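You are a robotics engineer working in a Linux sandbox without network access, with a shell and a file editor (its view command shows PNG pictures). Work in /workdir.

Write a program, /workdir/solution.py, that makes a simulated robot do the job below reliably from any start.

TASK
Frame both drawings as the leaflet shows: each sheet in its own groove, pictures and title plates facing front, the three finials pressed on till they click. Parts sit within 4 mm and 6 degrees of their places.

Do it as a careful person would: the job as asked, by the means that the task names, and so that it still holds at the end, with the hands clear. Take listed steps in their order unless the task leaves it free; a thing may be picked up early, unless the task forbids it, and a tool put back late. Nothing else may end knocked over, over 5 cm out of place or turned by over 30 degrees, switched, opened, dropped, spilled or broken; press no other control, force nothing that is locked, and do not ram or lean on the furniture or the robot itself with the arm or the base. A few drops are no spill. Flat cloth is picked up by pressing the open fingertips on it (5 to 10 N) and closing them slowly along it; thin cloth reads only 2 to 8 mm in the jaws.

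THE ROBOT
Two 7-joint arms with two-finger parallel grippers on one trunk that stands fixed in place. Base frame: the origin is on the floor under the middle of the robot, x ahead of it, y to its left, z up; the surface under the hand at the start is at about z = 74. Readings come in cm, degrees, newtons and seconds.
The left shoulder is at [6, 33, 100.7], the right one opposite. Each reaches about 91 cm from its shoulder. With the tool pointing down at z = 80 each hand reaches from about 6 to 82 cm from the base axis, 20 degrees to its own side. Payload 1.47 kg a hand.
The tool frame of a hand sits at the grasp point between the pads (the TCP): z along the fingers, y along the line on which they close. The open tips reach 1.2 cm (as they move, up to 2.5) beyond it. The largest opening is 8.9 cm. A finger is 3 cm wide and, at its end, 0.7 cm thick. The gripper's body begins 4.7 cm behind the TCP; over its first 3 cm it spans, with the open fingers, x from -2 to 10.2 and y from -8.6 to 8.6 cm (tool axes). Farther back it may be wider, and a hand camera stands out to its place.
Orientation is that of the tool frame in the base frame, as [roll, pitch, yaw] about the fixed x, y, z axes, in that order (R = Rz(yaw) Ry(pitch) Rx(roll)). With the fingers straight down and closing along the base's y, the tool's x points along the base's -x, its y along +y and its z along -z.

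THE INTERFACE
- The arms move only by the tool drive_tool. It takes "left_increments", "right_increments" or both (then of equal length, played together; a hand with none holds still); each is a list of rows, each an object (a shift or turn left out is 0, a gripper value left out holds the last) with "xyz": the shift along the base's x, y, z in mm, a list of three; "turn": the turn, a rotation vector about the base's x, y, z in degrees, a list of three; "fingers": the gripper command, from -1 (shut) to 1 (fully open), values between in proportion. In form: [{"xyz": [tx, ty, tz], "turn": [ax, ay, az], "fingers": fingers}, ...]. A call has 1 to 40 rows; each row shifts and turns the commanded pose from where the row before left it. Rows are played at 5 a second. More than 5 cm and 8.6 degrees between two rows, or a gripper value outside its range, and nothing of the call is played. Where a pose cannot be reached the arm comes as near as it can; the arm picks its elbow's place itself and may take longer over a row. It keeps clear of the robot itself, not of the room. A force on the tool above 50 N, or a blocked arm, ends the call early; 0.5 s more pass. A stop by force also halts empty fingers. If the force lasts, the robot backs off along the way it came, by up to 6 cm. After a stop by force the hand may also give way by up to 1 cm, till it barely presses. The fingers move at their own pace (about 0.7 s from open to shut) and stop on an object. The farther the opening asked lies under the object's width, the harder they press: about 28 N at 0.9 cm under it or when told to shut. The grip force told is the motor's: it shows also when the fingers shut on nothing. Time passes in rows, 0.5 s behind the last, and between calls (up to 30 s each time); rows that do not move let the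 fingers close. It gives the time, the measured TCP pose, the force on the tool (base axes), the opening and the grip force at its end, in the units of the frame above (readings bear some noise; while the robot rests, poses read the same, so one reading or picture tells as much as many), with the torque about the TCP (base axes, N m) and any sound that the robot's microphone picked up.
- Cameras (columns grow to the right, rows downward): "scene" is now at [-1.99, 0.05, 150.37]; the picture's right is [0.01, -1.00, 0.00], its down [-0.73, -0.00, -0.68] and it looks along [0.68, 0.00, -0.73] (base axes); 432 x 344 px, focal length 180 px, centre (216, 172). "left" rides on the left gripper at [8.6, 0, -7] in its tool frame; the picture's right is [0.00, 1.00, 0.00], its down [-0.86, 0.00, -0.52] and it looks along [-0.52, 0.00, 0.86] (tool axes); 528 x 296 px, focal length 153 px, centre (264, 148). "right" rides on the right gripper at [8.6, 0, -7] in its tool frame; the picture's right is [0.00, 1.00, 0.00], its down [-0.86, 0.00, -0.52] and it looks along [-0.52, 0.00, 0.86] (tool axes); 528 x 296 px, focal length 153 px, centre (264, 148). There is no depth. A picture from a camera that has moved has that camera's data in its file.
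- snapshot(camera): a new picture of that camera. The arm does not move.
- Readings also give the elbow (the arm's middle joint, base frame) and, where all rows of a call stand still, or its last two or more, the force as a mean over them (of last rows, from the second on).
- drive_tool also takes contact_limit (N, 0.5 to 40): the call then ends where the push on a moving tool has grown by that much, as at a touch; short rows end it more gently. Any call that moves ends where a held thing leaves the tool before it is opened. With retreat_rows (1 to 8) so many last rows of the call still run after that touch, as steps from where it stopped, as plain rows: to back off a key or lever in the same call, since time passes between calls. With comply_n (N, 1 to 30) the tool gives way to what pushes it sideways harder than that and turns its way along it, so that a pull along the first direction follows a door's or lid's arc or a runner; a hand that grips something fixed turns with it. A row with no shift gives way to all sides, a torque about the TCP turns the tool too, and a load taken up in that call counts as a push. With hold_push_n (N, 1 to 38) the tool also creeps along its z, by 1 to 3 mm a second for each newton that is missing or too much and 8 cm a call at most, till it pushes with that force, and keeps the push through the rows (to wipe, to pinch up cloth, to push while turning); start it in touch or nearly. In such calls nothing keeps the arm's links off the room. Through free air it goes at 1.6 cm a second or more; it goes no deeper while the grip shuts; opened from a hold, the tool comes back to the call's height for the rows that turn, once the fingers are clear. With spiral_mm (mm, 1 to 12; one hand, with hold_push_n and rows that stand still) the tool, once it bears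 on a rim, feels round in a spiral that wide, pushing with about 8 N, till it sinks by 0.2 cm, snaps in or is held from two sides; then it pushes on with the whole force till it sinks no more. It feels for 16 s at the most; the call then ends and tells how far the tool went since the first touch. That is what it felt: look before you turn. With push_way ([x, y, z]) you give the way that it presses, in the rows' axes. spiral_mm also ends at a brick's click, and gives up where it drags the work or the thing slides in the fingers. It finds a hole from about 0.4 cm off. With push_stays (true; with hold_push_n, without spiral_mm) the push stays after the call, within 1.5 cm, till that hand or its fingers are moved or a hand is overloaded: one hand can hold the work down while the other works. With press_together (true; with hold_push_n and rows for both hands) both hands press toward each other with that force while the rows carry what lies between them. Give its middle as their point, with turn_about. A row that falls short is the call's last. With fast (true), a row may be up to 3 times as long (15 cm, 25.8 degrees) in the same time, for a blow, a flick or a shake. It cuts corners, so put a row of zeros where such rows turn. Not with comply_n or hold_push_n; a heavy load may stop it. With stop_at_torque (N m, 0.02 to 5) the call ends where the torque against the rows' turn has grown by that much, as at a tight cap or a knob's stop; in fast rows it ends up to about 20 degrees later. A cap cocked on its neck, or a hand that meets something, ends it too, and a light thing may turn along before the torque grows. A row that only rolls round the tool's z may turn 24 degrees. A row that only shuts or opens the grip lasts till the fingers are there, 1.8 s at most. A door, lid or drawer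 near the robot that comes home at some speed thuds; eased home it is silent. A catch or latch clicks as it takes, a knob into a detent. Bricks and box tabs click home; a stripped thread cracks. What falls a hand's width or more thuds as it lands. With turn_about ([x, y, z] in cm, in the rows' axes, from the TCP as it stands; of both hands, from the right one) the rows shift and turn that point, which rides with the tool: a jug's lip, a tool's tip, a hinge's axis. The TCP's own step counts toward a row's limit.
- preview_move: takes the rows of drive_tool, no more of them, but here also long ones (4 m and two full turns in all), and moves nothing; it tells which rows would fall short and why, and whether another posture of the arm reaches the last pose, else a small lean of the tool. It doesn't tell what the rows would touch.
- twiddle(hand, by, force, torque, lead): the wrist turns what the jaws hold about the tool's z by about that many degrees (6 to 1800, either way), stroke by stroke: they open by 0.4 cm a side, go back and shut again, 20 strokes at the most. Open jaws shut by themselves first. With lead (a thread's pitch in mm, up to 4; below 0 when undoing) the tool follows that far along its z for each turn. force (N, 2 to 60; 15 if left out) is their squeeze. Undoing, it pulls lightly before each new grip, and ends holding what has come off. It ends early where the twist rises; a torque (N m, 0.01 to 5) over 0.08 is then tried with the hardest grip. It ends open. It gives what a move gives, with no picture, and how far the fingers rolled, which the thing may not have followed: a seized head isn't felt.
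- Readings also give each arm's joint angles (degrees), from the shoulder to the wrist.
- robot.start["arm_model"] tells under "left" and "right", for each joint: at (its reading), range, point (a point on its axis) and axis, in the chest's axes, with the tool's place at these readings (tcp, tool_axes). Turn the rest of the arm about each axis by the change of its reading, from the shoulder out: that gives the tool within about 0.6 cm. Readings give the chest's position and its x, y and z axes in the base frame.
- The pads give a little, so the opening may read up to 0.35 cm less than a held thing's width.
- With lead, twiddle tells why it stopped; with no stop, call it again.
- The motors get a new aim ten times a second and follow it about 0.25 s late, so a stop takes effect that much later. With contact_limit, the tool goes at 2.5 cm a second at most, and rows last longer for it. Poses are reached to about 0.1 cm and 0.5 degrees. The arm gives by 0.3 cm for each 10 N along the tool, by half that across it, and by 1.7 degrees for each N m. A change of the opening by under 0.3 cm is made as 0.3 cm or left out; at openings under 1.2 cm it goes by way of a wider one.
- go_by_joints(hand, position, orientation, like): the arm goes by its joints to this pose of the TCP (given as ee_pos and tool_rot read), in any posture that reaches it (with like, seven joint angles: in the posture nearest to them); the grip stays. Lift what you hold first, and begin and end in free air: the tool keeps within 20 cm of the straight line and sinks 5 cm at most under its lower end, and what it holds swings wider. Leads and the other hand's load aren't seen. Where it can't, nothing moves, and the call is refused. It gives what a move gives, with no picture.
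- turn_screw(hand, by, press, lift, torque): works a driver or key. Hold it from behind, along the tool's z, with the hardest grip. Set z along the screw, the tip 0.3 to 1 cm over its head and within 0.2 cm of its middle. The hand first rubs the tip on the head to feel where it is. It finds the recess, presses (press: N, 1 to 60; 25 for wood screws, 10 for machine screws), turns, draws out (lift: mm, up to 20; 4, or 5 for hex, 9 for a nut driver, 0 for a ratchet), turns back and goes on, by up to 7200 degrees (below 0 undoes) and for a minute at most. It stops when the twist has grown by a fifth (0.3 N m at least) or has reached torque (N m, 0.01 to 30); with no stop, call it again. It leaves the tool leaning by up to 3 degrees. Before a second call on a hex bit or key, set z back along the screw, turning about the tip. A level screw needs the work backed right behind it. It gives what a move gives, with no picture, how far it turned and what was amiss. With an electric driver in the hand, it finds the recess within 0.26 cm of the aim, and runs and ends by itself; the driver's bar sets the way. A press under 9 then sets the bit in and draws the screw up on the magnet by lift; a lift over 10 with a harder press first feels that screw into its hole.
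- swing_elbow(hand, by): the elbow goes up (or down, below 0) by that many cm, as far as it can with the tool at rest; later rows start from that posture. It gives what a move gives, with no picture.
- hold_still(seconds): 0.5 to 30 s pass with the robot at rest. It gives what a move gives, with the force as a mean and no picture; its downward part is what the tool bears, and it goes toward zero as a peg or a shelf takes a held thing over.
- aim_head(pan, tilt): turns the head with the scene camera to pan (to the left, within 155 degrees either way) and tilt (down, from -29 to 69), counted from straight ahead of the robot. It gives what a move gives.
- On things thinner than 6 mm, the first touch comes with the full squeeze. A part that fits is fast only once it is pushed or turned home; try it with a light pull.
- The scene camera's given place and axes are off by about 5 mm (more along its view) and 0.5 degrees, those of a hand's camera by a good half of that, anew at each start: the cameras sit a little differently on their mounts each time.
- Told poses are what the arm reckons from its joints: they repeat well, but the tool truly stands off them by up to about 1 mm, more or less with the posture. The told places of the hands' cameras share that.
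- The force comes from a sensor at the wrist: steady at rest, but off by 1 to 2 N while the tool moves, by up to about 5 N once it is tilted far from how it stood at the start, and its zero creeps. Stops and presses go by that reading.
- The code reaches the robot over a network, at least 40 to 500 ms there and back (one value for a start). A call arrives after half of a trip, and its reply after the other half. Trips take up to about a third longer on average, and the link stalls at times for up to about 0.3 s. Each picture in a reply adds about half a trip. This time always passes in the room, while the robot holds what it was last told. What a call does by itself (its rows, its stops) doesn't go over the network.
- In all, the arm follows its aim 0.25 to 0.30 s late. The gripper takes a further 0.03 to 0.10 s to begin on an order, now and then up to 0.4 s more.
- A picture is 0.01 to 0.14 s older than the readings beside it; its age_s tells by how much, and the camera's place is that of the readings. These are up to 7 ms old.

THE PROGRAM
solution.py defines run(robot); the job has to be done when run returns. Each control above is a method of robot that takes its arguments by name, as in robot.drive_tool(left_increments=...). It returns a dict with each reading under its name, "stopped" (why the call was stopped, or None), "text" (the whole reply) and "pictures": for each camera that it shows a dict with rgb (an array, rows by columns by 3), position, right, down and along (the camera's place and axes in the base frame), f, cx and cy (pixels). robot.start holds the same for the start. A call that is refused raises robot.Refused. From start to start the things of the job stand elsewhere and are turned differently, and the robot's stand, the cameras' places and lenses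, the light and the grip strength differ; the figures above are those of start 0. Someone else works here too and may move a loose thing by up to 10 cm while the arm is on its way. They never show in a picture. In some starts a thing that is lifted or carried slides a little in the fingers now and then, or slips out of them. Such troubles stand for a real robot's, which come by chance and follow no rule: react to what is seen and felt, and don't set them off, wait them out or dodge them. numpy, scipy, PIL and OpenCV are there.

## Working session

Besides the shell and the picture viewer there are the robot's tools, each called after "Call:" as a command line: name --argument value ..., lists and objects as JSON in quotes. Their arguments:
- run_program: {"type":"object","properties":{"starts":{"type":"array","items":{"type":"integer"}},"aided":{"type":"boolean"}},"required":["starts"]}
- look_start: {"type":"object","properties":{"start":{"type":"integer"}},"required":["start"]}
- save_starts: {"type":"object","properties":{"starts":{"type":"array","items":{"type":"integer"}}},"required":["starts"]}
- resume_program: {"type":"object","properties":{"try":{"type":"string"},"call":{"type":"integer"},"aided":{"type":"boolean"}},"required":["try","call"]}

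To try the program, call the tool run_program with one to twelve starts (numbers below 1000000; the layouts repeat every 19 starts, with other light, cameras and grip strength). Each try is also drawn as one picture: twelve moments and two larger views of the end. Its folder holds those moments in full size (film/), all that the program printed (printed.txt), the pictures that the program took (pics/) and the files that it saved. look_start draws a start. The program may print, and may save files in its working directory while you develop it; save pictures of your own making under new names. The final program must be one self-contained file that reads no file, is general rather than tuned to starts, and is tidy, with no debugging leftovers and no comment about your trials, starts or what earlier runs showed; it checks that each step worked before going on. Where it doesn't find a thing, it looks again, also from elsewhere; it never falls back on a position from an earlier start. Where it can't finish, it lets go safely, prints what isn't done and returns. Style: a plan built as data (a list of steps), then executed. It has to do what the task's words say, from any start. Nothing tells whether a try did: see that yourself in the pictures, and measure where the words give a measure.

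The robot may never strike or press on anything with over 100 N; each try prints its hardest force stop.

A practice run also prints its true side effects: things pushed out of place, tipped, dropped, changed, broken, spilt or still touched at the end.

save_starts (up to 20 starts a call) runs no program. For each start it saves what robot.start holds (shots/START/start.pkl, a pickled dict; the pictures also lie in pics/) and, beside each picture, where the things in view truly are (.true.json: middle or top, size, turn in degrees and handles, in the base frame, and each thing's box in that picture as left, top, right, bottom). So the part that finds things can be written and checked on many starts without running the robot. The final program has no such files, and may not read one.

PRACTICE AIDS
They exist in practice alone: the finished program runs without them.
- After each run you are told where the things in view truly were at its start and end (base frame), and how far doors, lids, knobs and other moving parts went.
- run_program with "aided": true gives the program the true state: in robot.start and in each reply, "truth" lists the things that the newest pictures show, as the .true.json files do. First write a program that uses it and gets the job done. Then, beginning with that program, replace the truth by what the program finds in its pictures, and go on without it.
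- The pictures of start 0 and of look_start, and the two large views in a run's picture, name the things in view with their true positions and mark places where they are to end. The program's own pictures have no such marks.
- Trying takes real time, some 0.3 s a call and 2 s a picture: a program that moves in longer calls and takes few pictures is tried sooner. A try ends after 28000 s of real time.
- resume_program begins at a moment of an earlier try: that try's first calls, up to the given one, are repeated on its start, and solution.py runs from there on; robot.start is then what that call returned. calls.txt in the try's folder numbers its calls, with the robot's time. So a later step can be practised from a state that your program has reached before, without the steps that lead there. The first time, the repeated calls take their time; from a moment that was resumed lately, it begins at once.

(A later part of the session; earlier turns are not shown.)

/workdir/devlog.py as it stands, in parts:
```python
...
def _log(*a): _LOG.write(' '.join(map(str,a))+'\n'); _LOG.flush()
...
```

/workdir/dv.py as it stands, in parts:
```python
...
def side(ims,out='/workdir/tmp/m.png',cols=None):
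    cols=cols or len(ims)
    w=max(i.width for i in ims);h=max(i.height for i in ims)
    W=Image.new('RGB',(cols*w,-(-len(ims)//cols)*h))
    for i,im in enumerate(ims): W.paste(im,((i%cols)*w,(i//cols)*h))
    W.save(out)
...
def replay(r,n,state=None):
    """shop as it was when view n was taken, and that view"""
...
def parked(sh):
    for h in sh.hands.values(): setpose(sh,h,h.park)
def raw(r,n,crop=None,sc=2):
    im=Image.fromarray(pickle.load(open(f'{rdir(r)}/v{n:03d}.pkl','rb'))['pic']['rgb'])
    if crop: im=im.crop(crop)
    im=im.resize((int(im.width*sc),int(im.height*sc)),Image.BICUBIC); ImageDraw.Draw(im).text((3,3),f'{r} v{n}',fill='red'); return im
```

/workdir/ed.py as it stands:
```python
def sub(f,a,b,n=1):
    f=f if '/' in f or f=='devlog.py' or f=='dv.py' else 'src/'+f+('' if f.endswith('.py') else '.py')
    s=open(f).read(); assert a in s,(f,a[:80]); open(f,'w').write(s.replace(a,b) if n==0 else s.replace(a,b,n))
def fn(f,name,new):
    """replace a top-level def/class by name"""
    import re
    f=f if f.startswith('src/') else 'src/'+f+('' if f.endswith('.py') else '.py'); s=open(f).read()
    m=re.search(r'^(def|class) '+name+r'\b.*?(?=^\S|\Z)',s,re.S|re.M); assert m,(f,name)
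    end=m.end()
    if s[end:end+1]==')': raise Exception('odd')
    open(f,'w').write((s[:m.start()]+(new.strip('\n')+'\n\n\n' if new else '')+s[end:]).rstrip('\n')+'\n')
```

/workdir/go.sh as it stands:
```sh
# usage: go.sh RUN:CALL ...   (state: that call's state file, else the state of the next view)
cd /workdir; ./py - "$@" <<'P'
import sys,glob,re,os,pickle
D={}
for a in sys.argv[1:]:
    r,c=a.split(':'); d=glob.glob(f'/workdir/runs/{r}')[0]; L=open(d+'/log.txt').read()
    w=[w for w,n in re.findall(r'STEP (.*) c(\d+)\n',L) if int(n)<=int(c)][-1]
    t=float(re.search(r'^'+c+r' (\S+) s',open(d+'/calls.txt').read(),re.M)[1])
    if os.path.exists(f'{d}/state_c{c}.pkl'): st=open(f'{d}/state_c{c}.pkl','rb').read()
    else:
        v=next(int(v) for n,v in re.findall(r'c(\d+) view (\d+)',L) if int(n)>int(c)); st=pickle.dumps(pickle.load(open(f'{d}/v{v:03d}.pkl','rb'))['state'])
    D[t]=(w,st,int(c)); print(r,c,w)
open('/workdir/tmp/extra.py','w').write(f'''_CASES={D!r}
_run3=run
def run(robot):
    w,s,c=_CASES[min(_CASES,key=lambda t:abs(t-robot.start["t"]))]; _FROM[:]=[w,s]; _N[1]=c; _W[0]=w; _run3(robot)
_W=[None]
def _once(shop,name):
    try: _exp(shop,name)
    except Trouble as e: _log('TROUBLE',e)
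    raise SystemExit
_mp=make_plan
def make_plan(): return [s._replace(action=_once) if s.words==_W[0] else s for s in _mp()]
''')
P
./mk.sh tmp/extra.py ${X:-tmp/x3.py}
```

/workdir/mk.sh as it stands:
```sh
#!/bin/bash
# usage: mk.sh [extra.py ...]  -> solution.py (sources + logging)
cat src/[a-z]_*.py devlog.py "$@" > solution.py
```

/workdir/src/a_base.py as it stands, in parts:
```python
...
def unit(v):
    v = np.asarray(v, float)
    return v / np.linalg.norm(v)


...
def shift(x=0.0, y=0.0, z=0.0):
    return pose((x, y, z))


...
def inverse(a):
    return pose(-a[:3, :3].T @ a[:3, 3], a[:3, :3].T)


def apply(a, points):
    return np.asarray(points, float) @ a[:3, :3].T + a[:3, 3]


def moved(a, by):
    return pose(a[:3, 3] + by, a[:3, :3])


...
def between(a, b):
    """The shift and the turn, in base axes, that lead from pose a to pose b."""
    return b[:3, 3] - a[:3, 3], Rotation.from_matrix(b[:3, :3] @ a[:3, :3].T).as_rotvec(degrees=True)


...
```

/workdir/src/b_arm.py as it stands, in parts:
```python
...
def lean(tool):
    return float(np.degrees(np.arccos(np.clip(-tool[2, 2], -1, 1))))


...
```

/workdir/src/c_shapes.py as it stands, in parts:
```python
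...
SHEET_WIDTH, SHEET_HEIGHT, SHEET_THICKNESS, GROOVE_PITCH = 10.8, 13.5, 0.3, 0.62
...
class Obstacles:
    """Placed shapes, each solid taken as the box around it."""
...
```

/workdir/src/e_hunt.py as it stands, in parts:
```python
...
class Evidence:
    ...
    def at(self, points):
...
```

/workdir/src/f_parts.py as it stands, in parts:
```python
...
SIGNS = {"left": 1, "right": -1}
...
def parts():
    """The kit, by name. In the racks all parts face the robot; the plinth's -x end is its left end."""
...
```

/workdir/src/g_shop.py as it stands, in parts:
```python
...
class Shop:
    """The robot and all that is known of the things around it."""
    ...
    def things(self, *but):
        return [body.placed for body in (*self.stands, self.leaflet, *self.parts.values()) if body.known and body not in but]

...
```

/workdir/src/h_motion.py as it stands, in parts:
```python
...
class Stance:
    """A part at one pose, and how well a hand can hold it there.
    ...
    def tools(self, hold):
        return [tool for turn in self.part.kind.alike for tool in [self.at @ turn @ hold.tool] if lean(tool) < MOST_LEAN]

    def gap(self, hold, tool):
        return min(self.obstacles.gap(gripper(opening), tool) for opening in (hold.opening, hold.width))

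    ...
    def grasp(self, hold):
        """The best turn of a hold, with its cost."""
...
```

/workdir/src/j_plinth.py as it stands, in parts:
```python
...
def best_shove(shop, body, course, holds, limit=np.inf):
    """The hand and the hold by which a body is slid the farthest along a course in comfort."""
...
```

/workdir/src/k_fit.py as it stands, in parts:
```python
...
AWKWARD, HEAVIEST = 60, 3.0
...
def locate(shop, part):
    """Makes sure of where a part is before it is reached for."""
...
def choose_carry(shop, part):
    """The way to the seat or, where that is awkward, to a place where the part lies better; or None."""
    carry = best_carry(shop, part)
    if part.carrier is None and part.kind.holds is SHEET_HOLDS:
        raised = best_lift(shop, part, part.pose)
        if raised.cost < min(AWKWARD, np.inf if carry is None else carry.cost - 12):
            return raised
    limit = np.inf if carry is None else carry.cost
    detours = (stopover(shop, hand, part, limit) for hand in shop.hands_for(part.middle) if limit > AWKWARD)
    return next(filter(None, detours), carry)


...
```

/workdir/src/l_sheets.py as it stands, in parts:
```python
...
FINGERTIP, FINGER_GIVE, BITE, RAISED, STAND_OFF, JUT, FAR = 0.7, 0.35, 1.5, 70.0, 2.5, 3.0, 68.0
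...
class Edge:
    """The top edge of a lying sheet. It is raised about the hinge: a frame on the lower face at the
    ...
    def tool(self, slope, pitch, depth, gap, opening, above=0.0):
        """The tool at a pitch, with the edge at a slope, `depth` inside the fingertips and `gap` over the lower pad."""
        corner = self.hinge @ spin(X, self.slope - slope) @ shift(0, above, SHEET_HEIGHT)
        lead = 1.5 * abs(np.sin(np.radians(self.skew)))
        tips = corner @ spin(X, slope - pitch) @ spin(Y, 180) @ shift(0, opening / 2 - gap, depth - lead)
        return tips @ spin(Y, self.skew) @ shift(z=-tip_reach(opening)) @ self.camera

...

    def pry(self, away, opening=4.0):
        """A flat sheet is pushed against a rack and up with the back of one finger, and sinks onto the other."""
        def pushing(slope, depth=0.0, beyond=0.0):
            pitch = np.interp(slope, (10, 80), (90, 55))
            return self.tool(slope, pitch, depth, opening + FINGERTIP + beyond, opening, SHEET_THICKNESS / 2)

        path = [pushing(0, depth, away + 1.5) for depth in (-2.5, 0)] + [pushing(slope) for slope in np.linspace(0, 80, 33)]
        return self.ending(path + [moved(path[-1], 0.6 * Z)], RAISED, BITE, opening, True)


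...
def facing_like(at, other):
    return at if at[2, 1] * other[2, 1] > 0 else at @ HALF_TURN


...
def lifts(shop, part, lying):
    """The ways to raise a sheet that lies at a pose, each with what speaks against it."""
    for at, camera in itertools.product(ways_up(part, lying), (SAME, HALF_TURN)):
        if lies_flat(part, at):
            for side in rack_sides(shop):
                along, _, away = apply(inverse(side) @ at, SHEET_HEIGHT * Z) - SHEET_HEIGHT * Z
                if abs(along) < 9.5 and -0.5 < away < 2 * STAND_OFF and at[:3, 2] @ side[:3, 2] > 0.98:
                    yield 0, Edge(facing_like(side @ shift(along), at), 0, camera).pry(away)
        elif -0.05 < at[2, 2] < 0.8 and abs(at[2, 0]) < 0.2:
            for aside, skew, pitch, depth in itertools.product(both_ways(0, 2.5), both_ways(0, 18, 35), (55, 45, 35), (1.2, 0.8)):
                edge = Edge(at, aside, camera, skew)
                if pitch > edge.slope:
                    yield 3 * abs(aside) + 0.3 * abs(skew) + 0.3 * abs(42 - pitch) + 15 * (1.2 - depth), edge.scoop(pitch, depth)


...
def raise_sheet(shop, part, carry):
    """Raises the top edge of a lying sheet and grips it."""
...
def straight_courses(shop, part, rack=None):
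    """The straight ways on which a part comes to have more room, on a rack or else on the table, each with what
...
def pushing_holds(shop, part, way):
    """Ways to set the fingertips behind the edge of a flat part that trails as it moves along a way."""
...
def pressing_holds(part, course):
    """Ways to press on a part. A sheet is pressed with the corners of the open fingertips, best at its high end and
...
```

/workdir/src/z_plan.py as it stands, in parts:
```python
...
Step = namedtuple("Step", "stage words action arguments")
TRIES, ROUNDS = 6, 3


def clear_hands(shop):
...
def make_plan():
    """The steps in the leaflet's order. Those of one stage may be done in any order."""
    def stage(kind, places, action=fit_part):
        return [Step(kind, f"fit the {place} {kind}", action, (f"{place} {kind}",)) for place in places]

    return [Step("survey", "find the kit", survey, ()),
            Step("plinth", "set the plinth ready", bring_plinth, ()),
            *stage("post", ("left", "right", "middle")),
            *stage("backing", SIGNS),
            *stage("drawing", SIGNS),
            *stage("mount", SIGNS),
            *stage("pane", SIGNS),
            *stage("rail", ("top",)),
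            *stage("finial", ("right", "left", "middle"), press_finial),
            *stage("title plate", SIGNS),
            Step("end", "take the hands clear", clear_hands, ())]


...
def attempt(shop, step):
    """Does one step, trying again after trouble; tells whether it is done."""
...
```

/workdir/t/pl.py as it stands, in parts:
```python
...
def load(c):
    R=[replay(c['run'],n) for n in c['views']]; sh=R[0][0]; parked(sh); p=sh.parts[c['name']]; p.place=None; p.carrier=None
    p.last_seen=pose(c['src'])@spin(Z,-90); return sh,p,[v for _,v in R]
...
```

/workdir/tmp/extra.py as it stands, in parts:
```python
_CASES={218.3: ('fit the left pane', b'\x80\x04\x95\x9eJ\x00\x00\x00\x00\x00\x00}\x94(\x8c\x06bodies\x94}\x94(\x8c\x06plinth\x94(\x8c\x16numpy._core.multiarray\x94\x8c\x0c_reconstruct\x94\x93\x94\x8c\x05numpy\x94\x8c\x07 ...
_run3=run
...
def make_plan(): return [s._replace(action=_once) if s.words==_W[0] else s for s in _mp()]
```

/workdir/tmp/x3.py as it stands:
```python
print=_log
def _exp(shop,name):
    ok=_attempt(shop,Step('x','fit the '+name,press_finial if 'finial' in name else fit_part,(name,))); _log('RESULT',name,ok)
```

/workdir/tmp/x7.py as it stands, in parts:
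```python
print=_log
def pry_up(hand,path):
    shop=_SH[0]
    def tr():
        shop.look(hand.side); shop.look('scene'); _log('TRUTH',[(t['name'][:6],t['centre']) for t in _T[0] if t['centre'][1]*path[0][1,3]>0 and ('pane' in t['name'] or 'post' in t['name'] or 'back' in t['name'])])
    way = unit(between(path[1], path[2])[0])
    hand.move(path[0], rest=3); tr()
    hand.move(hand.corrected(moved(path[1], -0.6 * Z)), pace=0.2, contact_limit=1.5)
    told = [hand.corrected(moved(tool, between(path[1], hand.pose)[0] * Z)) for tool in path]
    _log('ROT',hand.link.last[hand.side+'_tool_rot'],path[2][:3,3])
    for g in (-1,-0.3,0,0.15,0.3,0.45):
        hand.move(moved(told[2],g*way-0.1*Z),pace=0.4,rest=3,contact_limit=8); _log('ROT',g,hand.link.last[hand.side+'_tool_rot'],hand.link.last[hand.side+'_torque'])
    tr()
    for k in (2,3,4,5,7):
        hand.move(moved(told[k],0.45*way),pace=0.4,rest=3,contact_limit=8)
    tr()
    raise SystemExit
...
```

Call:
resume_program --try "080_start7" --call 81 --aided true

```text
start 7: the program ran to its end; ended at 280 s after 32 calls; force stops 0; side effects: none; picture: runs/081_start7/film.png
truly, at the start (base frame, cm): frame plinth middle [57.2, -3.0, 75.2], turned -26.0 degrees; end post middle [64.0, 24.0, 82.9], turned -90.0 degrees; middle post middle [64.0, 18.2, 82.9], turned -90.0 degrees; end post middle [63.3, -31.7, 82.9], turned 87.0 degrees; glazing pane middle [60.5, 34.0, 81.1], turned -90.0 degrees; window mount middle [55.8, 34.0, 81.2], turned -90.0 degrees; pot study middle [51.5, 34.0, 81.1], turned -90.0 degrees; backing board middle [65.0, 34.0, 81.1], turned -90.0 degrees; gold title plate middle [51.5, 24.0, 76.4], turned -90.0 degrees; glazing pane middle [59.3, -41.5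, 81.1], turned -93.0 degrees; window mount middle [54.6, -41.2, 81.2], turned -93.0 degrees; leaf study middle [50.3, -41.0, 81.1], turned -93.0 degrees; backing board middle [63.8, -41.7, 81.1], turned -93.0 degrees; silver title plate middle [50.8, -31.0, 76.4], turned -93.0 degrees; top rail middle [61.6, -25.7, 77.2], turned -3.0 degrees; finial middle [57.0, 24.0, 77.3], turned -90.0 degrees
truly, at the end (base frame, cm): frame plinth middle [57.2, -3.0, 75.2], turned -26.0 degrees; end post middle [64.0, 24.0, 82.9], turned -90.0 degrees; middle post middle [64.0, 18.2, 82.9], turned -90.0 degrees; end post middle [63.3, -31.7, 82.9], turned 87.0 degrees; glazing pane middle [40.6, 24.7, 74.1], turned 100.0 degrees; window mount middle [55.8, 34.0, 81.2], turned -90.0 degrees; pot study middle [51.5, 34.0, 81.1], turned -90.0 degrees; backing board middle [65.0, 34.0, 81.1], turned -90.0 degrees; gold title plate middle [51.5, 24.0, 76.4], turned -90.0 degrees; glazing pane middle [59.3, -41.5, 81.1], turned -93.0 degrees; window mount middle [54.6, -41.2, 81.2], turned -93.0 degrees; backing board middle [63.8, -41.7, 81.1], turned -93.0 degrees; top rail middle [61.6, -25.7, 77.2], turned -3.0 degrees; finial middle [57.0, 18.2, 77.3], turned -90.0 degrees; finial middle [56.3, -31.3, 77.3], turned -93.0 degrees; left frame board middle [62.0, 28.0, 75.2], turned -90.0 degrees
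```

```bash
cd /workdir && tail -42 runs/081_start7/log.txt | grep -v "view\|best_" | cut -c1-190
```

```text
   c82 t223.1 go_by r n0 [33.96, -41.95, 110.01] F [-0.2, 0.2, -0.4] op 8.88  
   c84 t225.4 drive l n4 [33.57, 42.2, 110.16] F [0.0, 0.7, 0.1] op 8.88  
   c86 t232.3 drive l n26 [39.06, 18.3, 84.85] F [0.3, 0.6, 0.0] op 8.88  
   c89 t239.0 drive l n22 [41.93, 28.75, 84.91] F [0.0, 0.5, 0.1] op 8.88  
 inspect left pane True err [0.03 0.01 0.06] yaw 0.1 tilt 90 [2.1s]
 choose_carry right cost 7.3 hold 0 w 0.3 cam 90 lean 20 -> -26 0 False LIFT op 4.0 [0.2s]
   c92 t243.4 drive l n10 [33.92, 41.85, 110.03] F [0.0, 0.5, 0.3] op 8.88  
   c94 t250.3 drive r n26 [28.01, 23.35, 79.14] F [-0.4, 0.8, -0.3] op 3.95  
   c95 t251.9 drive r n4 [28.02, 23.33, 79.16] F [-0.7, 0.9, -0.3] op 3.95  
TRUTH [('end po', [64.0, 24.0, 82.9]), ('middle', [64.0, 18.2, 82.9]), ('glazin', [38.9, 24.5, 74.1]), ('backin', [65.0, 34.0, 81.1])]
   c98 t257.0 drive r n16 [28.17, 23.2, 76.39] F [-0.5, 0.4, 0.1] op 3.95 stopped in row 16 (right hand): the force on  
ROT [-180.0, 0.1, 89.9] [32.   23.22 76.57]
   c99 t260.1 drive r n11 [30.95, 23.16, 76.38] F [-1.6, 0.4, 2.3] op 3.95  
ROT -1 [180.0, -0.3, 89.9] [-0.13, 0.04, -0.01]
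   c100 t261.9 drive r n5 [31.75, 23.22, 76.45] F [-0.7, 1.6, 2.8] op 4.0  
ROT -0.3 [179.8, -0.6, 90.0] [-0.04, -0.06, 0.03]
   c101 t263.6 drive r n4 [32.02, 23.2, 76.43] F [-1.2, 1.1, 2.4] op 4.0  
ROT 0 [179.9, -0.5, 90.0] [0.01, -0.01, 0.01]
   c102 t265.2 drive r n4 [32.13, 23.18, 76.4] F [-1.9, 0.4, 2.1] op 4.05  
ROT 0.15 [-180.0, -0.4, 90.0] [-0.06, -0.03, 0.01]
   c103 t266.9 drive r n4 [32.23, 23.18, 76.4] F [-1.9, 0.2, 2.5] op 4.05  
ROT 0.3 [-180.0, -0.4, 90.0] [-0.05, 0.0, 0.0]
   c104 t268.6 drive r n4 [32.39, 23.19, 76.39] F [-2.3, 0.1, 2.8] op 4.05  
ROT 0.45 [180.0, -0.3, 89.9] [-0.04, -0.08, -0.01]
TRUTH [('end po', [64.0, 24.0, 82.9]), ('middle', [64.0, 18.2, 82.9]), ('glazin', [40.6, 24.7, 74.1]), ('backin', [65.0, 34.0, 81.1])]
   c107 t271.2 drive r n4 [32.39, 23.18, 76.47] F [-1.5, 0.0, 1.5] op 4.0  
   c108 t273.1 drive r n5 [32.41, 23.18, 76.98] F [-0.5, 0.5, -0.5] op 3.95  
   c109 t274.9 drive r n5 [32.41, 23.16, 77.53] F [-0.1, 0.7, -0.3] op 3.95  
   c110 t276.8 drive r n5 [32.53, 23.14, 78.11] F [-0.4, 0.5, -0.1] op 3.95  
   c111 t278.8 drive r n6 [32.72, 23.2, 79.26] F [0.2, 0.4, -0.3] op 3.95  
TRUTH [('end po', [64.0, 24.0, 82.9]), ('middle', [64.0, 18.2, 82.9]), ('glazin', [40.6, 24.7, 74.1]), ('backin', [65.0, 34.0, 81.1])]
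```

```bash
cd /workdir && grep view runs/081_start7/log.txt | tr '\n' ' '; ./py - <<'E'
from dv import *
import re
V=[int(x) for x in re.findall(r'view (\d+) right',open('/workdir/runs/081_start7/log.txt').read())]
side([raw('081_start7',n,(114,60,414,296),2.2) for n in V[-3:]])
E
```

```text
   c87 view 1 left    c90 view 2 left    c96 view 3 right    c97 view 4 scene    c105 view 5 right    c106 view 6 scene    c112 view 7 right    c113 view 8 scene calls 113 views 8 cpu 4 
```

View /workdir/tmp/m.png

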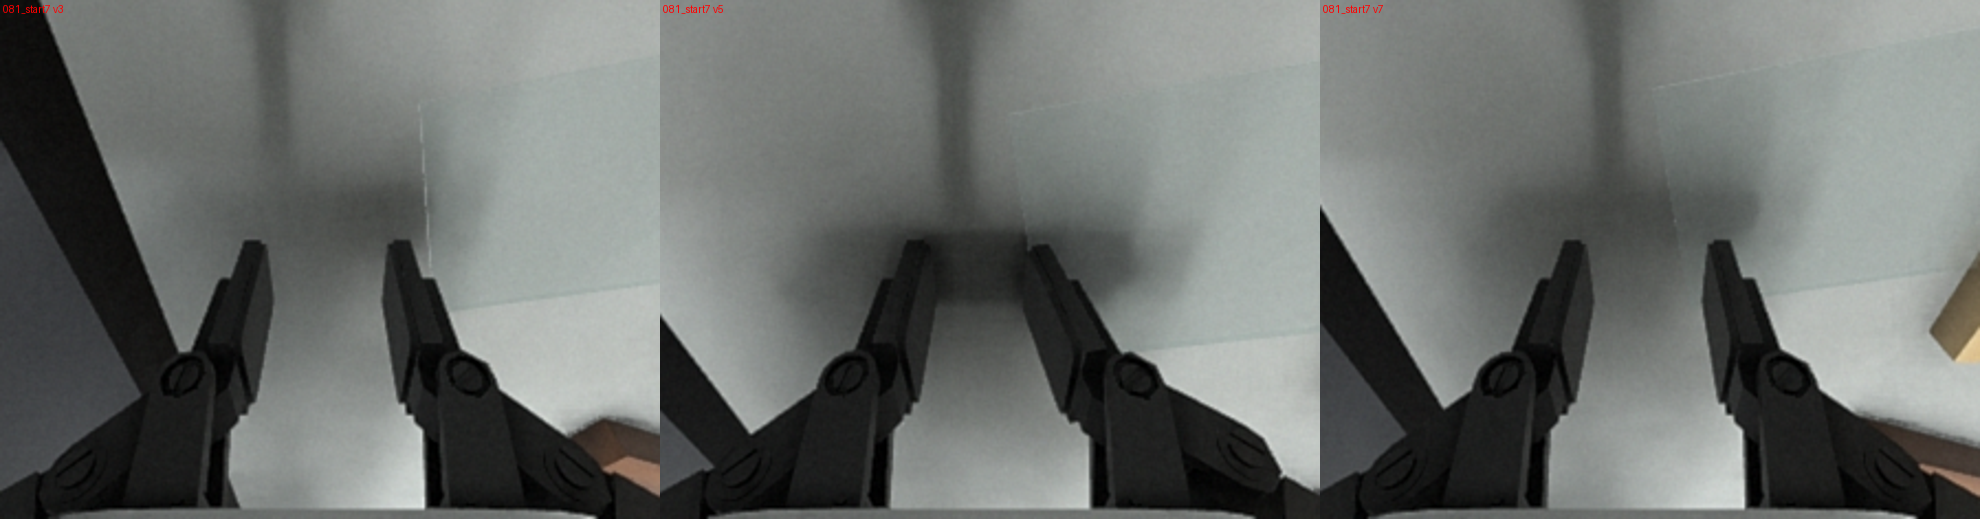

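```bash
cd /workdir && cat > t/pry4.py <<'E'
import glob,re,sys,pickle,numpy as np
for d in sorted(glob.glob('runs/079_*')+glob.glob('runs/080_*')+glob.glob('runs/08[2-9]_*')):
    L=open(d+'/log.txt').read().split('\n'); i=0; O=[]
    while i<len(L):
        if 'LIFT op 4.0' in L[i] and 'choose_carry' in L[i]:
            st=[l for l in L[:i] if l.startswith('STEP')][-1].split(); name=st[-2]
            n=int([m for l in L[:i] for m in re.findall(r'view (\d+)',l)][-1]); o=pickle.load(open(f'{d}/v{n:03d}.pkl','rb'))
            c=np.array(re.findall(r'\[(.*?)\]',[l for l in L[:i] if 'best_way_round' in l or 'hunt' in l][-1])[0].split(),float)
            t=min(o['truth'],key=lambda t:np.linalg.norm(c-t['centre'])); R=o['state']['bodies']['left rack' if c[1]>0 else 'right rack'][0]
            ry=np.degrees(np.arctan2(R[1,0],R[0,0])); sk=(t['yaw']-ry+45)%90-45
            j=i+1
            while j<len(L) and not L[j].startswith(('STEP','fit the',' REGAIN',' anchor',' !','HELD')) and 'view' not in L[j]: j+=1
            ok=j>=len(L) or not L[j].startswith('fit the')
            if ok or 'raised' in L[j]: O.append(f"{name[:4]} {'OK' if ok else 'BAD'} {sk:.0f}")
            i=j
        i+=1
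    if O: print(d[5:8],d.split('start')[1],' | '.join(O))
E
python3 t/pry4.py
```

```text
079 11 draw OK -5 | draw OK -1
079 12 draw OK -0 | pane BAD 0 | pane OK 1 | pane BAD -10 | pane BAD 0 | pane BAD 0
079 15 moun BAD -10 | moun OK -5
079 17 back OK -0
079 8 draw BAD -0 | draw BAD -0 | draw OK -0 | moun OK -3
079 9 draw BAD 9 | draw BAD 2 | draw OK -1
080 1 pane OK 3 | pane OK -1
080 2 back BAD -8 | back BAD -4 | back OK 0 | back OK -3
080 3 back OK 0 | back OK 6
080 4 pane OK 1 | pane OK -0
080 5 back BAD 8 | back OK 7 | back OK 0 | pane OK -0 | pane OK 3
080 7 pane BAD 11 | pane OK 7 | pane OK -5
```

```bash
cd /workdir && ./py - <<'E'
from ed import *
sub('l_sheets','''    def pry(self, away, opening=4.0):
        """A flat sheet is pushed against a rack and up with the back of one finger, and sinks onto the other."""
        def pushing(slope, depth=0.0, beyond=0.0):
            pitch = np.interp(slope, (10, 80), (90, 55))
            return self.tool(slope, pitch, depth, opening + FINGERTIP + beyond, opening, SHEET_THICKNESS / 2)

        path = [pushing(0, depth, away + 1.5) for depth in (-2.5, 0)] + [pushing(slope) for slope in np.linspace(0, 80, 33)]
''','''    def pry(self, away, aside, opening=4.0):
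        """A flat sheet, its top so far away and aside, is pushed square against a rack and up with the back of one finger,
        and sinks onto the other."""
        def pushing(slope, depth=0.0, beyond=0.0):
            pitch = np.interp(slope, (10, 80), (90, 55))
            return self.tool(slope, pitch, depth, opening + FINGERTIP + beyond, opening, SHEET_THICKNESS / 2)

        path = [moved(pushing(0, depth, away + 1.5), aside) for depth in (-2.5, 0)]
        path += [pushing(slope) for slope in np.linspace(0, 80, 33)]
''')
sub('l_sheets','''                along, _, away = apply(inverse(side) @ at, SHEET_HEIGHT * Z) - SHEET_HEIGHT * Z
                if abs(along) < 9.5 and -0.5 < away < 2 * STAND_OFF and at[:3, 2] @ side[:3, 2] > 0.98:
                    yield 0, Edge(facing_like(side @ shift(along), at), 0, camera).pry(away)
''','''                along, _, away = apply(inverse(side) @ at, SHEET_HEIGHT * Z) - SHEET_HEIGHT * Z
                aside = SHEET_HEIGHT * at[:3, 2] @ side[:3, 0]
                if abs(along - aside) < 9.5 and -0.5 < away < 2 * STAND_OFF and at[:3, 2] @ side[:3, 2] > 0.98:
                    yield 0, Edge(facing_like(side @ shift(along - aside), at), 0, camera).pry(away, aside * side[:3, 0])
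''')
sub('l_sheets','''    way = unit(between(path[1], path[2])[0])
''','''    way = unit(between(path[2], path[-1])[0] * (1, 1, 0))
''')
E
cat > tmp/x8.py <<'E'
print=_log
def _exp(shop,name):
    part=shop.parts[name]; locate(shop,part); raise_sheet(shop,part,choose_carry(shop,part)); _log('HELD')
E
grep -n "STEP\|raised" runs/080_start2/log.txt | grep -B1 raised; X=tmp/x8.py ./go.sh 080_start7:81 080_start5:129 080_start2:291
```

```text
798:STEP fit the right backing c291
818:fit the right backing: the right backing could not be raised
826:STEP fit the right backing c315
853:fit the right backing: the right backing could not be raised
080_start7 81 fit the left pane
080_start5 129 fit the left backing
080_start2 291 fit the right backing
```

Call:
resume_program --try "080_start7" --call 81

```text
start 7: the program ran to its end; ended at 274 s after 20 calls; force stops 0; side effects: fr glass0 is still touched; picture: runs/082_start7/film.png
truly, at the start (base frame, cm): frame plinth middle [57.2, -3.0, 75.2], turned -26.0 degrees; end post middle [64.0, 24.0, 82.9], turned -90.0 degrees; middle post middle [64.0, 18.2, 82.9], turned -90.0 degrees; end post middle [63.3, -31.7, 82.9], turned 87.0 degrees; glazing pane middle [60.5, 34.0, 81.1], turned -90.0 degrees; window mount middle [55.8, 34.0, 81.2], turned -90.0 degrees; pot study middle [51.5, 34.0, 81.1], turned -90.0 degrees; backing board middle [65.0, 34.0, 81.1], turned -90.0 degrees; gold title plate middle [51.5, 24.0, 76.4], turned -90.0 degrees; glazing pane middle [59.3, -41.5, 81.1], turned -93.0 degrees; window mount middle [54.6, -41.2, 81.2], turned -93.0 degrees; leaf study middle [50.3, -41.0, 81.1], turned -93.0 degrees; backing board middle [63.8, -41.7, 81.1], turned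 -93.0 degrees; silver title plate middle [50.8, -31.0, 76.4], turned -93.0 degrees; top rail middle [61.6, -25.7, 77.2], turned -3.0 degrees; finial middle [57.0, 24.0, 77.3], turned -90.0 degrees
truly, at the end (base frame, cm): frame plinth middle [57.2, -3.0, 75.2], turned -26.0 degrees; end post middle [64.0, 24.0, 82.9], turned -90.0 degrees; middle post middle [64.0, 18.2, 82.9], turned -90.0 degrees; end post middle [63.3, -31.7, 82.9], turned 87.0 degrees; glazing pane middle [46.3, 25.1, 82.5], turned 90.0 degrees; window mount middle [55.9, 34.0, 81.2], turned -90.0 degrees; pot study middle [51.5, 34.0, 81.1], turned -90.0 degrees; backing board middle [65.0, 34.0, 81.1], turned -90.0 degrees; gold title plate middle [51.5, 24.0, 76.4], turned -90.0 degrees; glazing pane middle [59.3, -41.5, 81.1], turned -93.0 degrees; window mount middle [54.6, -41.2, 81.2], turned -93.0 degrees; leaf study middle [50.3, -41.0, 81.1], turned -93.0 degrees; backing board middle [63.8, -41.7, 81.1], turned -93.0 degrees; top rail middle [61.6, -25.7, 77.2], turned -3.0 degrees; finial middle [57.0, 24.0, 77.3], turned -90.0 degrees; finial middle [57.0, 18.2, 77.3], turned -90.0 degrees
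```

Call:
resume_program --try "080_start5" --call 129

```text
start 5: the program ran to its end; ended at 435 s after 20 calls; force stops 0; side effects: fr back0 is still touched; picture: runs/083_start5/film.png
truly, at the start (base frame, cm): frame plinth middle [57.9, 0.1, 75.2], turned 167.0 degrees; end post middle [64.0, 24.0, 82.9], turned -90.0 degrees; middle post middle [64.0, 18.2, 82.9], turned -90.0 degrees; end post middle [62.8, -28.6, 82.9], turned 94.0 degrees; glazing pane middle [60.5, 34.0, 81.1], turned -90.0 degrees; window mount middle [55.8, 34.0, 81.2], turned -90.0 degrees; pot study middle [51.5, 34.0, 81.1], turned -90.0 degrees; backing board middle [65.0, 34.0, 81.1], turned -90.0 degrees; gold title plate middle [51.5, 24.0, 76.4], turned -90.0 degrees; glazing pane middle [60.1, -38.8, 81.1], turned -86.0 degrees; window mount middle [55.5, -39.2, 81.2], turned -86.0 degrees; leaf study middle [51.2, -39.5, 81.1], turned -86.0 degrees; backing board middle [64.6, -38.5, 81.1], turned -86.0 degrees; silver title plate middle [50.4, -29.6, 76.4], turned -86.0 degrees; top rail middle [60.4, -22.9, 77.2], turned 4.0 degrees; finial middle [57.0, 24.0, 77.3], turned -90.0 degrees
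truly, at the end (base frame, cm): frame plinth middle [57.9, 0.1, 75.2], turned 167.0 degrees; end post middle [64.0, 24.0, 82.9], turned -90.0 degrees; middle post middle [64.1, 18.2, 82.9], turned -90.0 degrees; end post middle [62.8, -28.6, 82.9], turned 94.0 degrees; glazing pane middle [60.5, 34.0, 81.1], turned -90.0 degrees; window mount middle [56.0, 34.0, 81.1], turned -90.0 degrees; pot study middle [51.5, 34.0, 81.1], turned -90.0 degrees; backing board middle [46.2, 28.7, 82.5], turned -89.0 degrees; gold title plate middle [51.5, 24.0, 76.4], turned -90.0 degrees; glazing pane middle [60.1, -38.8, 81.1], turned -86.0 degrees; window mount middle [55.5, -39.2, 81.2], turned -86.0 degrees; leaf study middle [51.2, -39.5, 81.1], turned -86.0 degrees; backing board middle [64.6, -38.5, 81.1], turned -86.0 degrees; silver title plate middle [50.4, -29.6, 76.4], turned -86.0 degrees; top rail middle [60.4, -22.9, 77.2], turned 4.0 degrees; finial middle [57.0, 24.0, 77.3], turned -90.0 degrees
```

Call:
resume_program --try "080_start2" --call 291

```text
start 2: the program ran to its end; ended at 911 s after 20 calls; force stops 0; side effects: fr back1 is still touched; picture: runs/084_start2/film.png
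truly, at the start (base frame, cm): frame plinth middle [57.7, -1.2, 75.2], turned -174.0 degrees; end post middle [64.0, 29.0, 82.9], turned -90.0 degrees; middle post middle [64.0, 23.2, 82.9], turned -90.0 degrees; end post middle [64.0, -23.0, 82.9], turned 90.0 degrees; glazing pane middle [60.5, 39.0, 81.1], turned -90.0 degrees; window mount middle [55.8, 39.0, 81.2], turned -90.0 degrees; pot study middle [51.5, 39.0, 81.1], turned -90.0 degrees; backing board middle [65.0, 39.0, 81.1], turned -90.0 degrees; gold title plate middle [51.5, 29.0, 76.4], turned -90.0 degrees; glazing pane middle [60.5, -33.0, 81.1], turned -90.0 degrees; window mount middle [55.8, -33.0, 81.2], turned -90.0 degrees; leaf study middle [51.5, -33.0, 81.1], turned -90.0 degrees; backing board middle [65.0, -33.0, 81.1], turned -90.0 degrees; silver title plate middle [51.5, -23.0, 76.4], turned -90.0 degrees; top rail middle [62.0, -17.1, 77.2], turned 0.0 degrees; finial middle [57.0, 29.0, 77.3], turned -90.0 degrees
truly, at the end (base frame, cm): frame plinth middle [57.7, -1.2, 75.2], turned -174.0 degrees; end post middle [64.0, 29.0, 82.9], turned -90.0 degrees; middle post middle [64.0, 23.2, 82.9], turned -90.0 degrees; end post middle [64.0, -23.0, 82.9], turned 90.0 degrees; glazing pane middle [35.9, 46.0, 74.1], turned -134.0 degrees; window mount middle [55.8, 39.0, 81.2], turned -90.0 degrees; pot study middle [51.5, 39.0, 81.1], turned -90.0 degrees; backing board middle [65.0, 39.0, 81.1], turned -90.0 degrees; gold title plate middle [51.5, 29.0, 76.4], turned -90.0 degrees; glazing pane middle [60.5, -33.0, 81.1], turned -90.0 degrees; window mount middle [55.9, -33.0, 81.2], turned -90.0 degrees; leaf study middle [51.5, -33.0, 81.1], turned -90.0 degrees; backing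 board middle [46.0, -23.0, 82.5], turned -91.0 degrees; silver title plate middle [51.5, -23.0, 76.4], turned -90.0 degrees; top rail middle [62.0, -17.1, 77.2], turned 0.0 degrees; finial middle [57.0, 23.2, 77.3], turned -90.0 degrees
```

```bash
cd /workdir && awk '/STEP fit the right drawing/{f=1} f' runs/080_start7/log.txt | grep "choose_carry\|best_slide\|HELD\|^fit the\|best_way_round\| drag" | grep -v "choose_carry False" | sed 's/\[[0-9.]*s\]//; s/  */ /g' | awk '/best_way/{b=$0;next} /best_slide/{printf "%s\n %s", substr(b,29), $0; next} {print}' | cut -c1-130 | head -34
```

```text
 choose_carry right cost 2.0 hold 0 w 0.3 cam -93 lean 0 -> -26 0 False 
HELD right drawing 0
 choose_carry right cost 23.7 hold 0 w 0.3 cam 146 lean 50 -> 154 18 False LIFT op 3.0 
HELD right drawing 1
g 0.82 [ 38.52 -31.26 74.25] up [-0. 1. -0.] 
  best_slide right cost 134 press op 8.9 lean 25 by [10.84 -5.45 -0. ]  drag [ 37.76 -41.02 74.25] 177 
g 0.66 [ 37.79 -42.82 74.3 ] up [-0. 1. -0.] 
  best_slide right cost 113 press op 8.9 lean 25 by [0.43 3.85 0. ]  drag [ 37.7 -41.21 74.3 ] 177 
g 0.73 [ 37.72 -41.11 74.28] up [ 0. -1. -0.] 
  best_slide right cost 110 press op 8.9 lean 25 by [ 0.02 -0.21 0. ]  drag [ 37.75 -41.1 74.28] 177 
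g 0.70 [ 37.83 -41.07 74.27] up [-0. 1. 0.] 
  best_slide right cost 113 press op 8.9 lean 25 by [-0.06 -0.48 0. ]  drag [ 37.78 -41.37 74.27] 177 
g 0.68 [ 37.81 -41.5 74.28] up [ 0. 1. -0.] 
  best_slide right cost 111 press op 8.9 lean 25 by [-0.09 0.17 0. ]  drag [ 37.71 -41.35 74.28] 177 
g 0.71 [ 37.59 -41.31 74.27] up [0. 1. 0.] 
  best_slide right cost 115 press op 8.9 lean 25 by [0.18 0.11 0. ]  drag [ 37.77 -41.17 74.27] 177 
g 0.71 [ 37.73 -41.12 74.29] up [ 0. 1. -0.] 
  best_slide right cost 110 press op 8.9 lean 8 by [-0.08 -0.02 -0. ]  drag [ 37.65 -41.13 74.29] 177 
g 0.70 [ 37.78 -41.08 74.26] up [ 0. 1. -0.] 
  best_slide right cost 110 press op 8.9 lean 25 by [ 0.09 -0.03 0. ]  drag [ 37.87 -41.12 74.26] 177 
g 0.71 [ 37.79 -41.1 74.27] up [-0. 1. 0.] 
  best_slide right cost 117 press op 5.0 lean 25 by [ 0.07 -0.18 0. ]  drag [ 37.86 -41.28 74.27] 177 
g 0.71 [ 37.92 -41.25 74.27] up [ 0. 1. -0.] 
  best_slide right cost 113 press op 8.9 lean 25 by [-0.1 -0. -0. ]  drag [ 37.82 -41.25 74.27] 177 
g 0.72 [ 37.95 -41.28 74.27] up [ 0. -1. 0.] 
  best_slide right cost 114 press op 8.9 lean 8 by [-0.1 -0. 0. ]  drag [ 37.86 -41.27 74.27] 177 
g 0.71 [ 37.99 -41.29 74.29] up [0. 1. 0.] 
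  best_slide left cost 118 press op 8.9 lean 25 by [-0.37 -0.03 0. ]  drag [ 37.62 -41.31 74.29] 177 
```

```bash
cd /workdir && ./py - <<'E'
from ed import *
sub('k_fit','raised.cost < min(AWKWARD, np.inf','raised.cost < min(AWKWARD + 5 * len(part.shunned), np.inf')
E
sed -n 1,158p src/j_plinth.py | sed -n '3,100p'; grep -n "view\|best_slide" runs/079_start13/log.txt | grep -B3 -m1 "best_slide None"
```

```text
# ---------------------------------------------------------------------------- sliding things over the table

class Floor:
    """The room that a body has when it is slid over the table or over a rack. Room taken up by cloth counts
    only by the share `firmness`. A state is the place of the body's middle and how far it has turned."""

    ORIGIN, FINE, CELL = np.array([0.0, -80.0]), 4, np.array([1.5, 1.5, 10.0])

    def __init__(self, shop, body, rack=None, firmness=None):
        self.start, self.middle = body.pose, body.middle[:2]
        table = corners((TABLE_FRONT, TABLE_BACK + (6 if rack else 1)), (shop.midline - SAFE_SIDE, TABLE_SIDE), [TABLE])
        self.map = self.distances(table, shop.things(body, rack))
        if firmness:
            cloth = self.distances(table, shop.cloth)
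            self.map = np.minimum(self.map, np.maximum(cloth, 1 + firmness * (cloth - 1)))
        self.footing = self.distances(apply(rack.pose, rack.shape.corners) if rack else table) - 1.5 * bool(rack)
        outline = apply(body.pose, body.shape.corners)[:, :2] - self.middle
        outline = outline[ConvexHull(outline).vertices] @ (1, 1j)
        self.outline = np.concatenate([np.linspace(a, b, 1 + int(abs(b - a) / 1.5)) for a, b in zip(outline, np.roll(outline, 1))])
        self.units = np.array([1, 1, np.radians(body.shape.radius / 2)])

    def cells(self, points):
        return np.round((points[..., :2] - self.ORIGIN) * self.FINE).astype(np.int32).clip(0, (100 * self.FINE - 1, 160 * self.FINE - 1))

    def distances(self, field, things=()):
        """How far each cell lies inside a field and away from the things in it."""
        free = np.zeros((160 * self.FINE, 100 * self.FINE), np.uint8)
        for points, value in [(field, 1)] + [(apply(at, shape.corners), 0) for shape, at in things]:
            cv2.fillConvexPoly(free, cv2.convexHull(self.cells(points)), value)
        return (cv2.distanceTransform(free, cv2.DIST_L2, 5) - cv2.distanceTransform(1 - free, cv2.DIST_L2, 5)) / self.FINE

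    def room(self, states):
        points = (states[..., :2] @ (1, 1j))[..., None] + np.exp(1j * np.radians(states[..., 2:])) * self.outline
        cells, middles = self.cells(np.stack([points.real, points.imag], axis=-1)), self.cells(states)
        return np.minimum(self.map[cells[..., 1], cells[..., 0]].min(axis=-1), self.footing[middles[..., 1], middles[..., 0]])

    def pose(self, state):
        return shift(*state[:2]) @ spin(Z, state[2]) @ shift(*-self.middle) @ self.start

    def state(self, at):
        change = at @ inverse(self.start)
        return np.r_[apply(change, np.r_[self.middle, 0])[:2], bearing(change[:3, 0])]

    def courses(self, goals):
        """For each state that can be reached, cheapest first: its cost and the poses on the way to it."""
        home = np.r_[self.middle, 0]
        low = np.r_[((15, -TABLE_SIDE) - self.middle) // self.CELL[:2], -27].astype(int)
        steps = np.moveaxis(np.indices((48, int(2 * TABLE_SIDE / self.CELL[1]) + 2, 55)), 0, -1)
        states = home + (steps + low) * self.CELL
        rooms = np.array([self.room(layer) for layer in states])
        least = min(self.room(home) - 0.5, 0.3)
        tolls = np.where(rooms > least, 1 + 3 * (2 - rooms).clip(0) ** 2, np.inf).ravel()
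        nodes = np.arange(rooms.size).reshape(rooms.shape)
        pairs = [(np.delete(nodes, -1, axis).ravel(), np.delete(nodes, 0, axis).ravel()) for axis in range(3)]
        costs = np.concatenate([(tolls[a] + tolls[b]) / 2 * size for (a, b), size in zip(pairs, self.CELL * self.units)])
        graph = sparse.csr_matrix((costs, np.concatenate(pairs, axis=1)), shape=(rooms.size,) * 2)
        totals, before = dijkstra(graph, directed=False, indices=nodes[tuple(-low)], return_predecessors=True)
        goals = [goal + (0, 0, whole) for goal in goals for whole in (-360, 0, 360) if abs(goal[2] + whole) < 270]
        ends = [nodes[tuple((np.round((goal - home) / self.CELL).astype(int) - low).clip(0, np.array(nodes.shape) - 1))] for goal in goals]
        for node, goal in sorted(zip(ends, goals), key=lambda pair: totals[pair[0]]):
            if np.isfinite(totals[node]):
                chain = [node]
                while before[chain[-1]] >= 0:
                    chain.append(before[chain[-1]])
                yield totals[node], self.straightened(np.vstack([states.reshape(-1, 3)[chain[::-1]], goal]))

    def straightened(self, states):
        rooms, first, poses = self.room(states), 0, [self.start]
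        while first < len(states) - 1:
            for last in range(len(states) - 1, first, -1):
                line = np.linspace(states[first], states[last], 2 + int(np.linalg.norm((states[last] - states[first]) * self.units)))
                if self.room(line).mean() > min(rooms[first:last + 1].mean(), 2.0) - 0.3 and (
                        self.room(line).min() > min(rooms[first:last + 1].min(), 1.5) - 0.2):
                    break
            poses += map(self.pose, line[1:])
            first = last
        return poses


Shove = namedtuple("Shove", "cost hand hold course", defaults=[None] * 3)


def best_shove(shop, body, course, holds, limit=np.inf):
    """The hand and the hold by which a body is slid the farthest along a course in comfort."""
    best = Shove(limit)
    marks = sorted({*range(0, len(course), 3), len(course) - 1})
    for hand in shop.hands.values():
        obstacles, standing = shop.obstacles(hand, body), Obstacles(shop.things(body, *shop.stands) + shop.cloth)
        for hold in sorted(holds, key=lambda hold: hold.cost):
            tools, fingers = [at @ hold.tool for at in course], gripper(hold.opening)
            cost = hold.cost + 0.01 * np.dot(apart(tools[0], hand.park), (10, 1)) + 2 * body.failures(hand, tools[0])
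            if cost > best.cost or min(obstacles.gap(fingers, moved(tools[0], z * Z)) for z in (0.5, 3, 6)) < 0.4:
                continue
            cost += 15 * max(1.2 - standing.gap(fingers, tools[0]), 0)
            for joints in postures(hand, tools[0], obstacles):
                worst = strain(joints)
                for mark in marks[1:]:
                    joints = hand.chain.follow([tools[mark]], joints)
385:   c280 view 67 right
389:   c283 view 68 right
391:   c286 view 69 right
398: best_slide None [6.8s]
```

```bash
cd /workdir && grep -n "view" runs/079_start13/log.txt | sed -n '/view 69 /,+3p'; sed -n 100,115p src/j_plinth.py; ./py - <<'E'
from dv import *
sh,v=replay('079_start13',70); parked(sh); p=sh.parts['right mount']; print(p.pose, apply(p.pose,[[0,0,0],[0,0,13.5]]))
for cost,course in sorted(straight_courses(sh,p,None),key=lambda c:c[0]):
    way=unit(between(course[0],course[-1])[0]); H=list(pushing_holds(sh,p,way)); P=list(pressing_holds(p,course))
    print(round(cost),between(course[0],course[-1])[0],len(H),len(P),best_shove(sh,p,course,H).cost)
print(Obstacles(sh.things(p)).gap(p.shape,p.pose))
h=sh.hands['right']; st=Stance(sh,h,p,p.pose)
for hold in p.kind.holds:
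    for t in st.tools(hold):
        g=st.gap(hold,t)
        if g>-0.3: print(hold.cost,hold.opening,round(lean(t)),t[:3,3],round(g,2),st.grasp(hold).cost)
E
```

```text
391:   c286 view 69 right
406:   c291 view 70 right
408:   c294 view 71 right
422:   c300 view 72 left
                    joints = hand.chain.follow([tools[mark]], joints)
                    if joints is None or obstacles.gap(fingers, moved(tools[mark], 0.5 * Z)) < 0.4 or cost + worst > best.cost:
                        break
                    worst = max(worst, strain(joints))
                    total = cost + worst + (10 + 40 * (1 - mark / marks[-1]) if mark < marks[-1] else 0)
                    best = min(best, Shove(total, hand, hold, course[:mark + 1]), key=lambda shove: shove.cost)
    return best


def socket_holds():
    """Ways to pinch the plinth between its front and a socket, with the corner of one fingertip in the socket."""
    result = []
    for socket, tilt, side in itertools.product((0, -1, 1), (30, -30), (1, -1)):
        way = apply(spin(Y, tilt), -Z)
        corner = (socket * POST_PITCH - 0.32 * np.sign(way[0]), -2.08, -0.42)
        tool = frame(corner, way, side * X)
[[  0.     0.71   0.71  51.3 ]
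 [ -1.     0.     0.   -37.59]
 [ -0.    -0.71   0.71  76.08]
 [  0.     0.     0.     1.  ]] [[ 51.3  -37.59  76.08]
 [ 60.84 -37.59  85.64]]
16 [-16.    -0.05   0.  ] 30 0 inf
17 [-16.43   4.35   0.  ] 30 0 inf
17 [-16.41  -4.45   0.  ] 30 0 inf
18 [-15.62   8.95   0.  ] 0 0 inf
19 [-16.42  -9.55   0.  ] 0 0 inf
20 [ -8.45 -14.75   0.  ] 0 0 inf
20 [  0.05 -15.     0.  ] 10 0 inf
20 [ -3.84 -14.5    0.  ] 10 0 inf
22 [-15.61  15.51   0.  ] 0 0 inf
23 [-14.1  -14.19   0.  ] 0 0 inf
35 [-15.59  26.8    0.  ] 0 0 inf
144 [-2.36  8.69  0.  ] 10 0 inf
-0.58491216149551
```

```bash
cd /workdir && ./py - <<'E'
from ed import *
sub('z_plan','''TRIES, ROUNDS = 6, 3
''','''TRIES, ROUNDS = 6, 3
SHEETS = ("backing", "drawing", "mount", "pane")
''')
sub('z_plan','''            *stage("backing", SIGNS),
            *stage("drawing", SIGNS),
            *stage("mount", SIGNS),
            *stage("pane", SIGNS),
''','''            *[step for kind in SHEETS for step in stage(kind, SIGNS)],
''')
fn('z_plan','run','''
def finish_stage(shop, waiting):
    """Takes the steps of the first stage off the list as they get done; tells whether all are.
    A sheet that is not to be had may be hemmed in by the others, which are then fitted before it."""
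    stage = [step for step in waiting if step.stage == waiting[0].stage]
    sheets = [step for step in waiting if step.stage in SHEETS and stage[0].stage in SHEETS]
    for step in stage * ROUNDS + sheets * 2:
        if step in waiting and attempt(shop, step):
            waiting.remove(step)
        if not set(stage) & set(waiting):
            return True
    return False


def run(robot):
    shop, waiting = Shop(robot), make_plan()
    while waiting:
        if not finish_stage(shop, waiting):
            print("Not done: " + "; ".join(step.words for step in waiting))
            return
    print("The frame is built.")
''')
E
awk '/RELEASED middle post/{f=1} f' runs/079_start18/log.txt | grep "view\|hunt\|best_way\|inspect\|!" | head -32 | cut -c1-110
```

```text
   c115 view 29 scene
   c116 view 30 scene
   c119 view 31 right
   c122 view 32 right
   c125 view 33 right
 best_way_round middle post 0.52 [54.15  7.76 80.32] up [-0.13  0.98  0.15] [0.3s]
 hunt middle post 0.52 [54.15  7.76 80.32] up [-0.13  0.98  0.15] [6.8s]
   c130 view 34 left
   c133 view 35 left
 best_way_round middle post 0.29 [54.19  7.87 81.17] up [ 0.99  0.1  -0.04] [0.2s]
 best_way_round middle post 0.62 [51.92  8.22 82.08] up [-0.08 -0.64  0.76] [0.2s]
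 hunt middle post 0.62 [51.92  8.22 82.08] up [-0.08 -0.64  0.76] [4.0s]
   c136 view 36 left
 best_way_round middle post 0.58 [51.96  8.16 82.13] up [-0.1  -0.64  0.76] [0.4s]
 best_way_round middle post 0.67 [53.91  7.53 82.43] up [ 0.41 -0.58  0.7 ] [0.3s]
 hunt middle post 0.67 [53.91  7.53 82.43] up [ 0.41 -0.58  0.7 ] [6.1s]
 inspect middle post True err [ 0.81 -0.07  0.23] yaw -117.1 tilt 46 [11.7s]
   c143 view 37 left
   c146 view 38 scene
   c147 view 39 scene
   c150 view 40 left
   c153 view 41 left
   c156 view 42 left
 best_way_round middle post 0.50 [78.02 -9.77 80.29] up [ 0.95 -0.05 -0.3 ] [0.2s]
 hunt middle post 0.50 [78.02 -9.77 80.29] up [ 0.95 -0.05 -0.3 ] [6.8s]
   c161 view 43 right
   c165 view 44 right
 best_way_round middle post 0.00 [78.36 -9.92 80.45] up [ 0.95 -0.08 -0.31] [0.2s]
 best_way_round middle post 0.05 [78.08 -1.13 82.61] up [ 0. -0.  1.] [0.2s]
 hunt middle post 0.05 [78.08 -1.15 82.61] up [ 0. -0.  1.] [3.1s]
   c168 view 45 right
 best_way_round middle post 0.00 [78.39 -9.44 80.55] up [ 0.95  0.03 -0.31] [0.3s]
```

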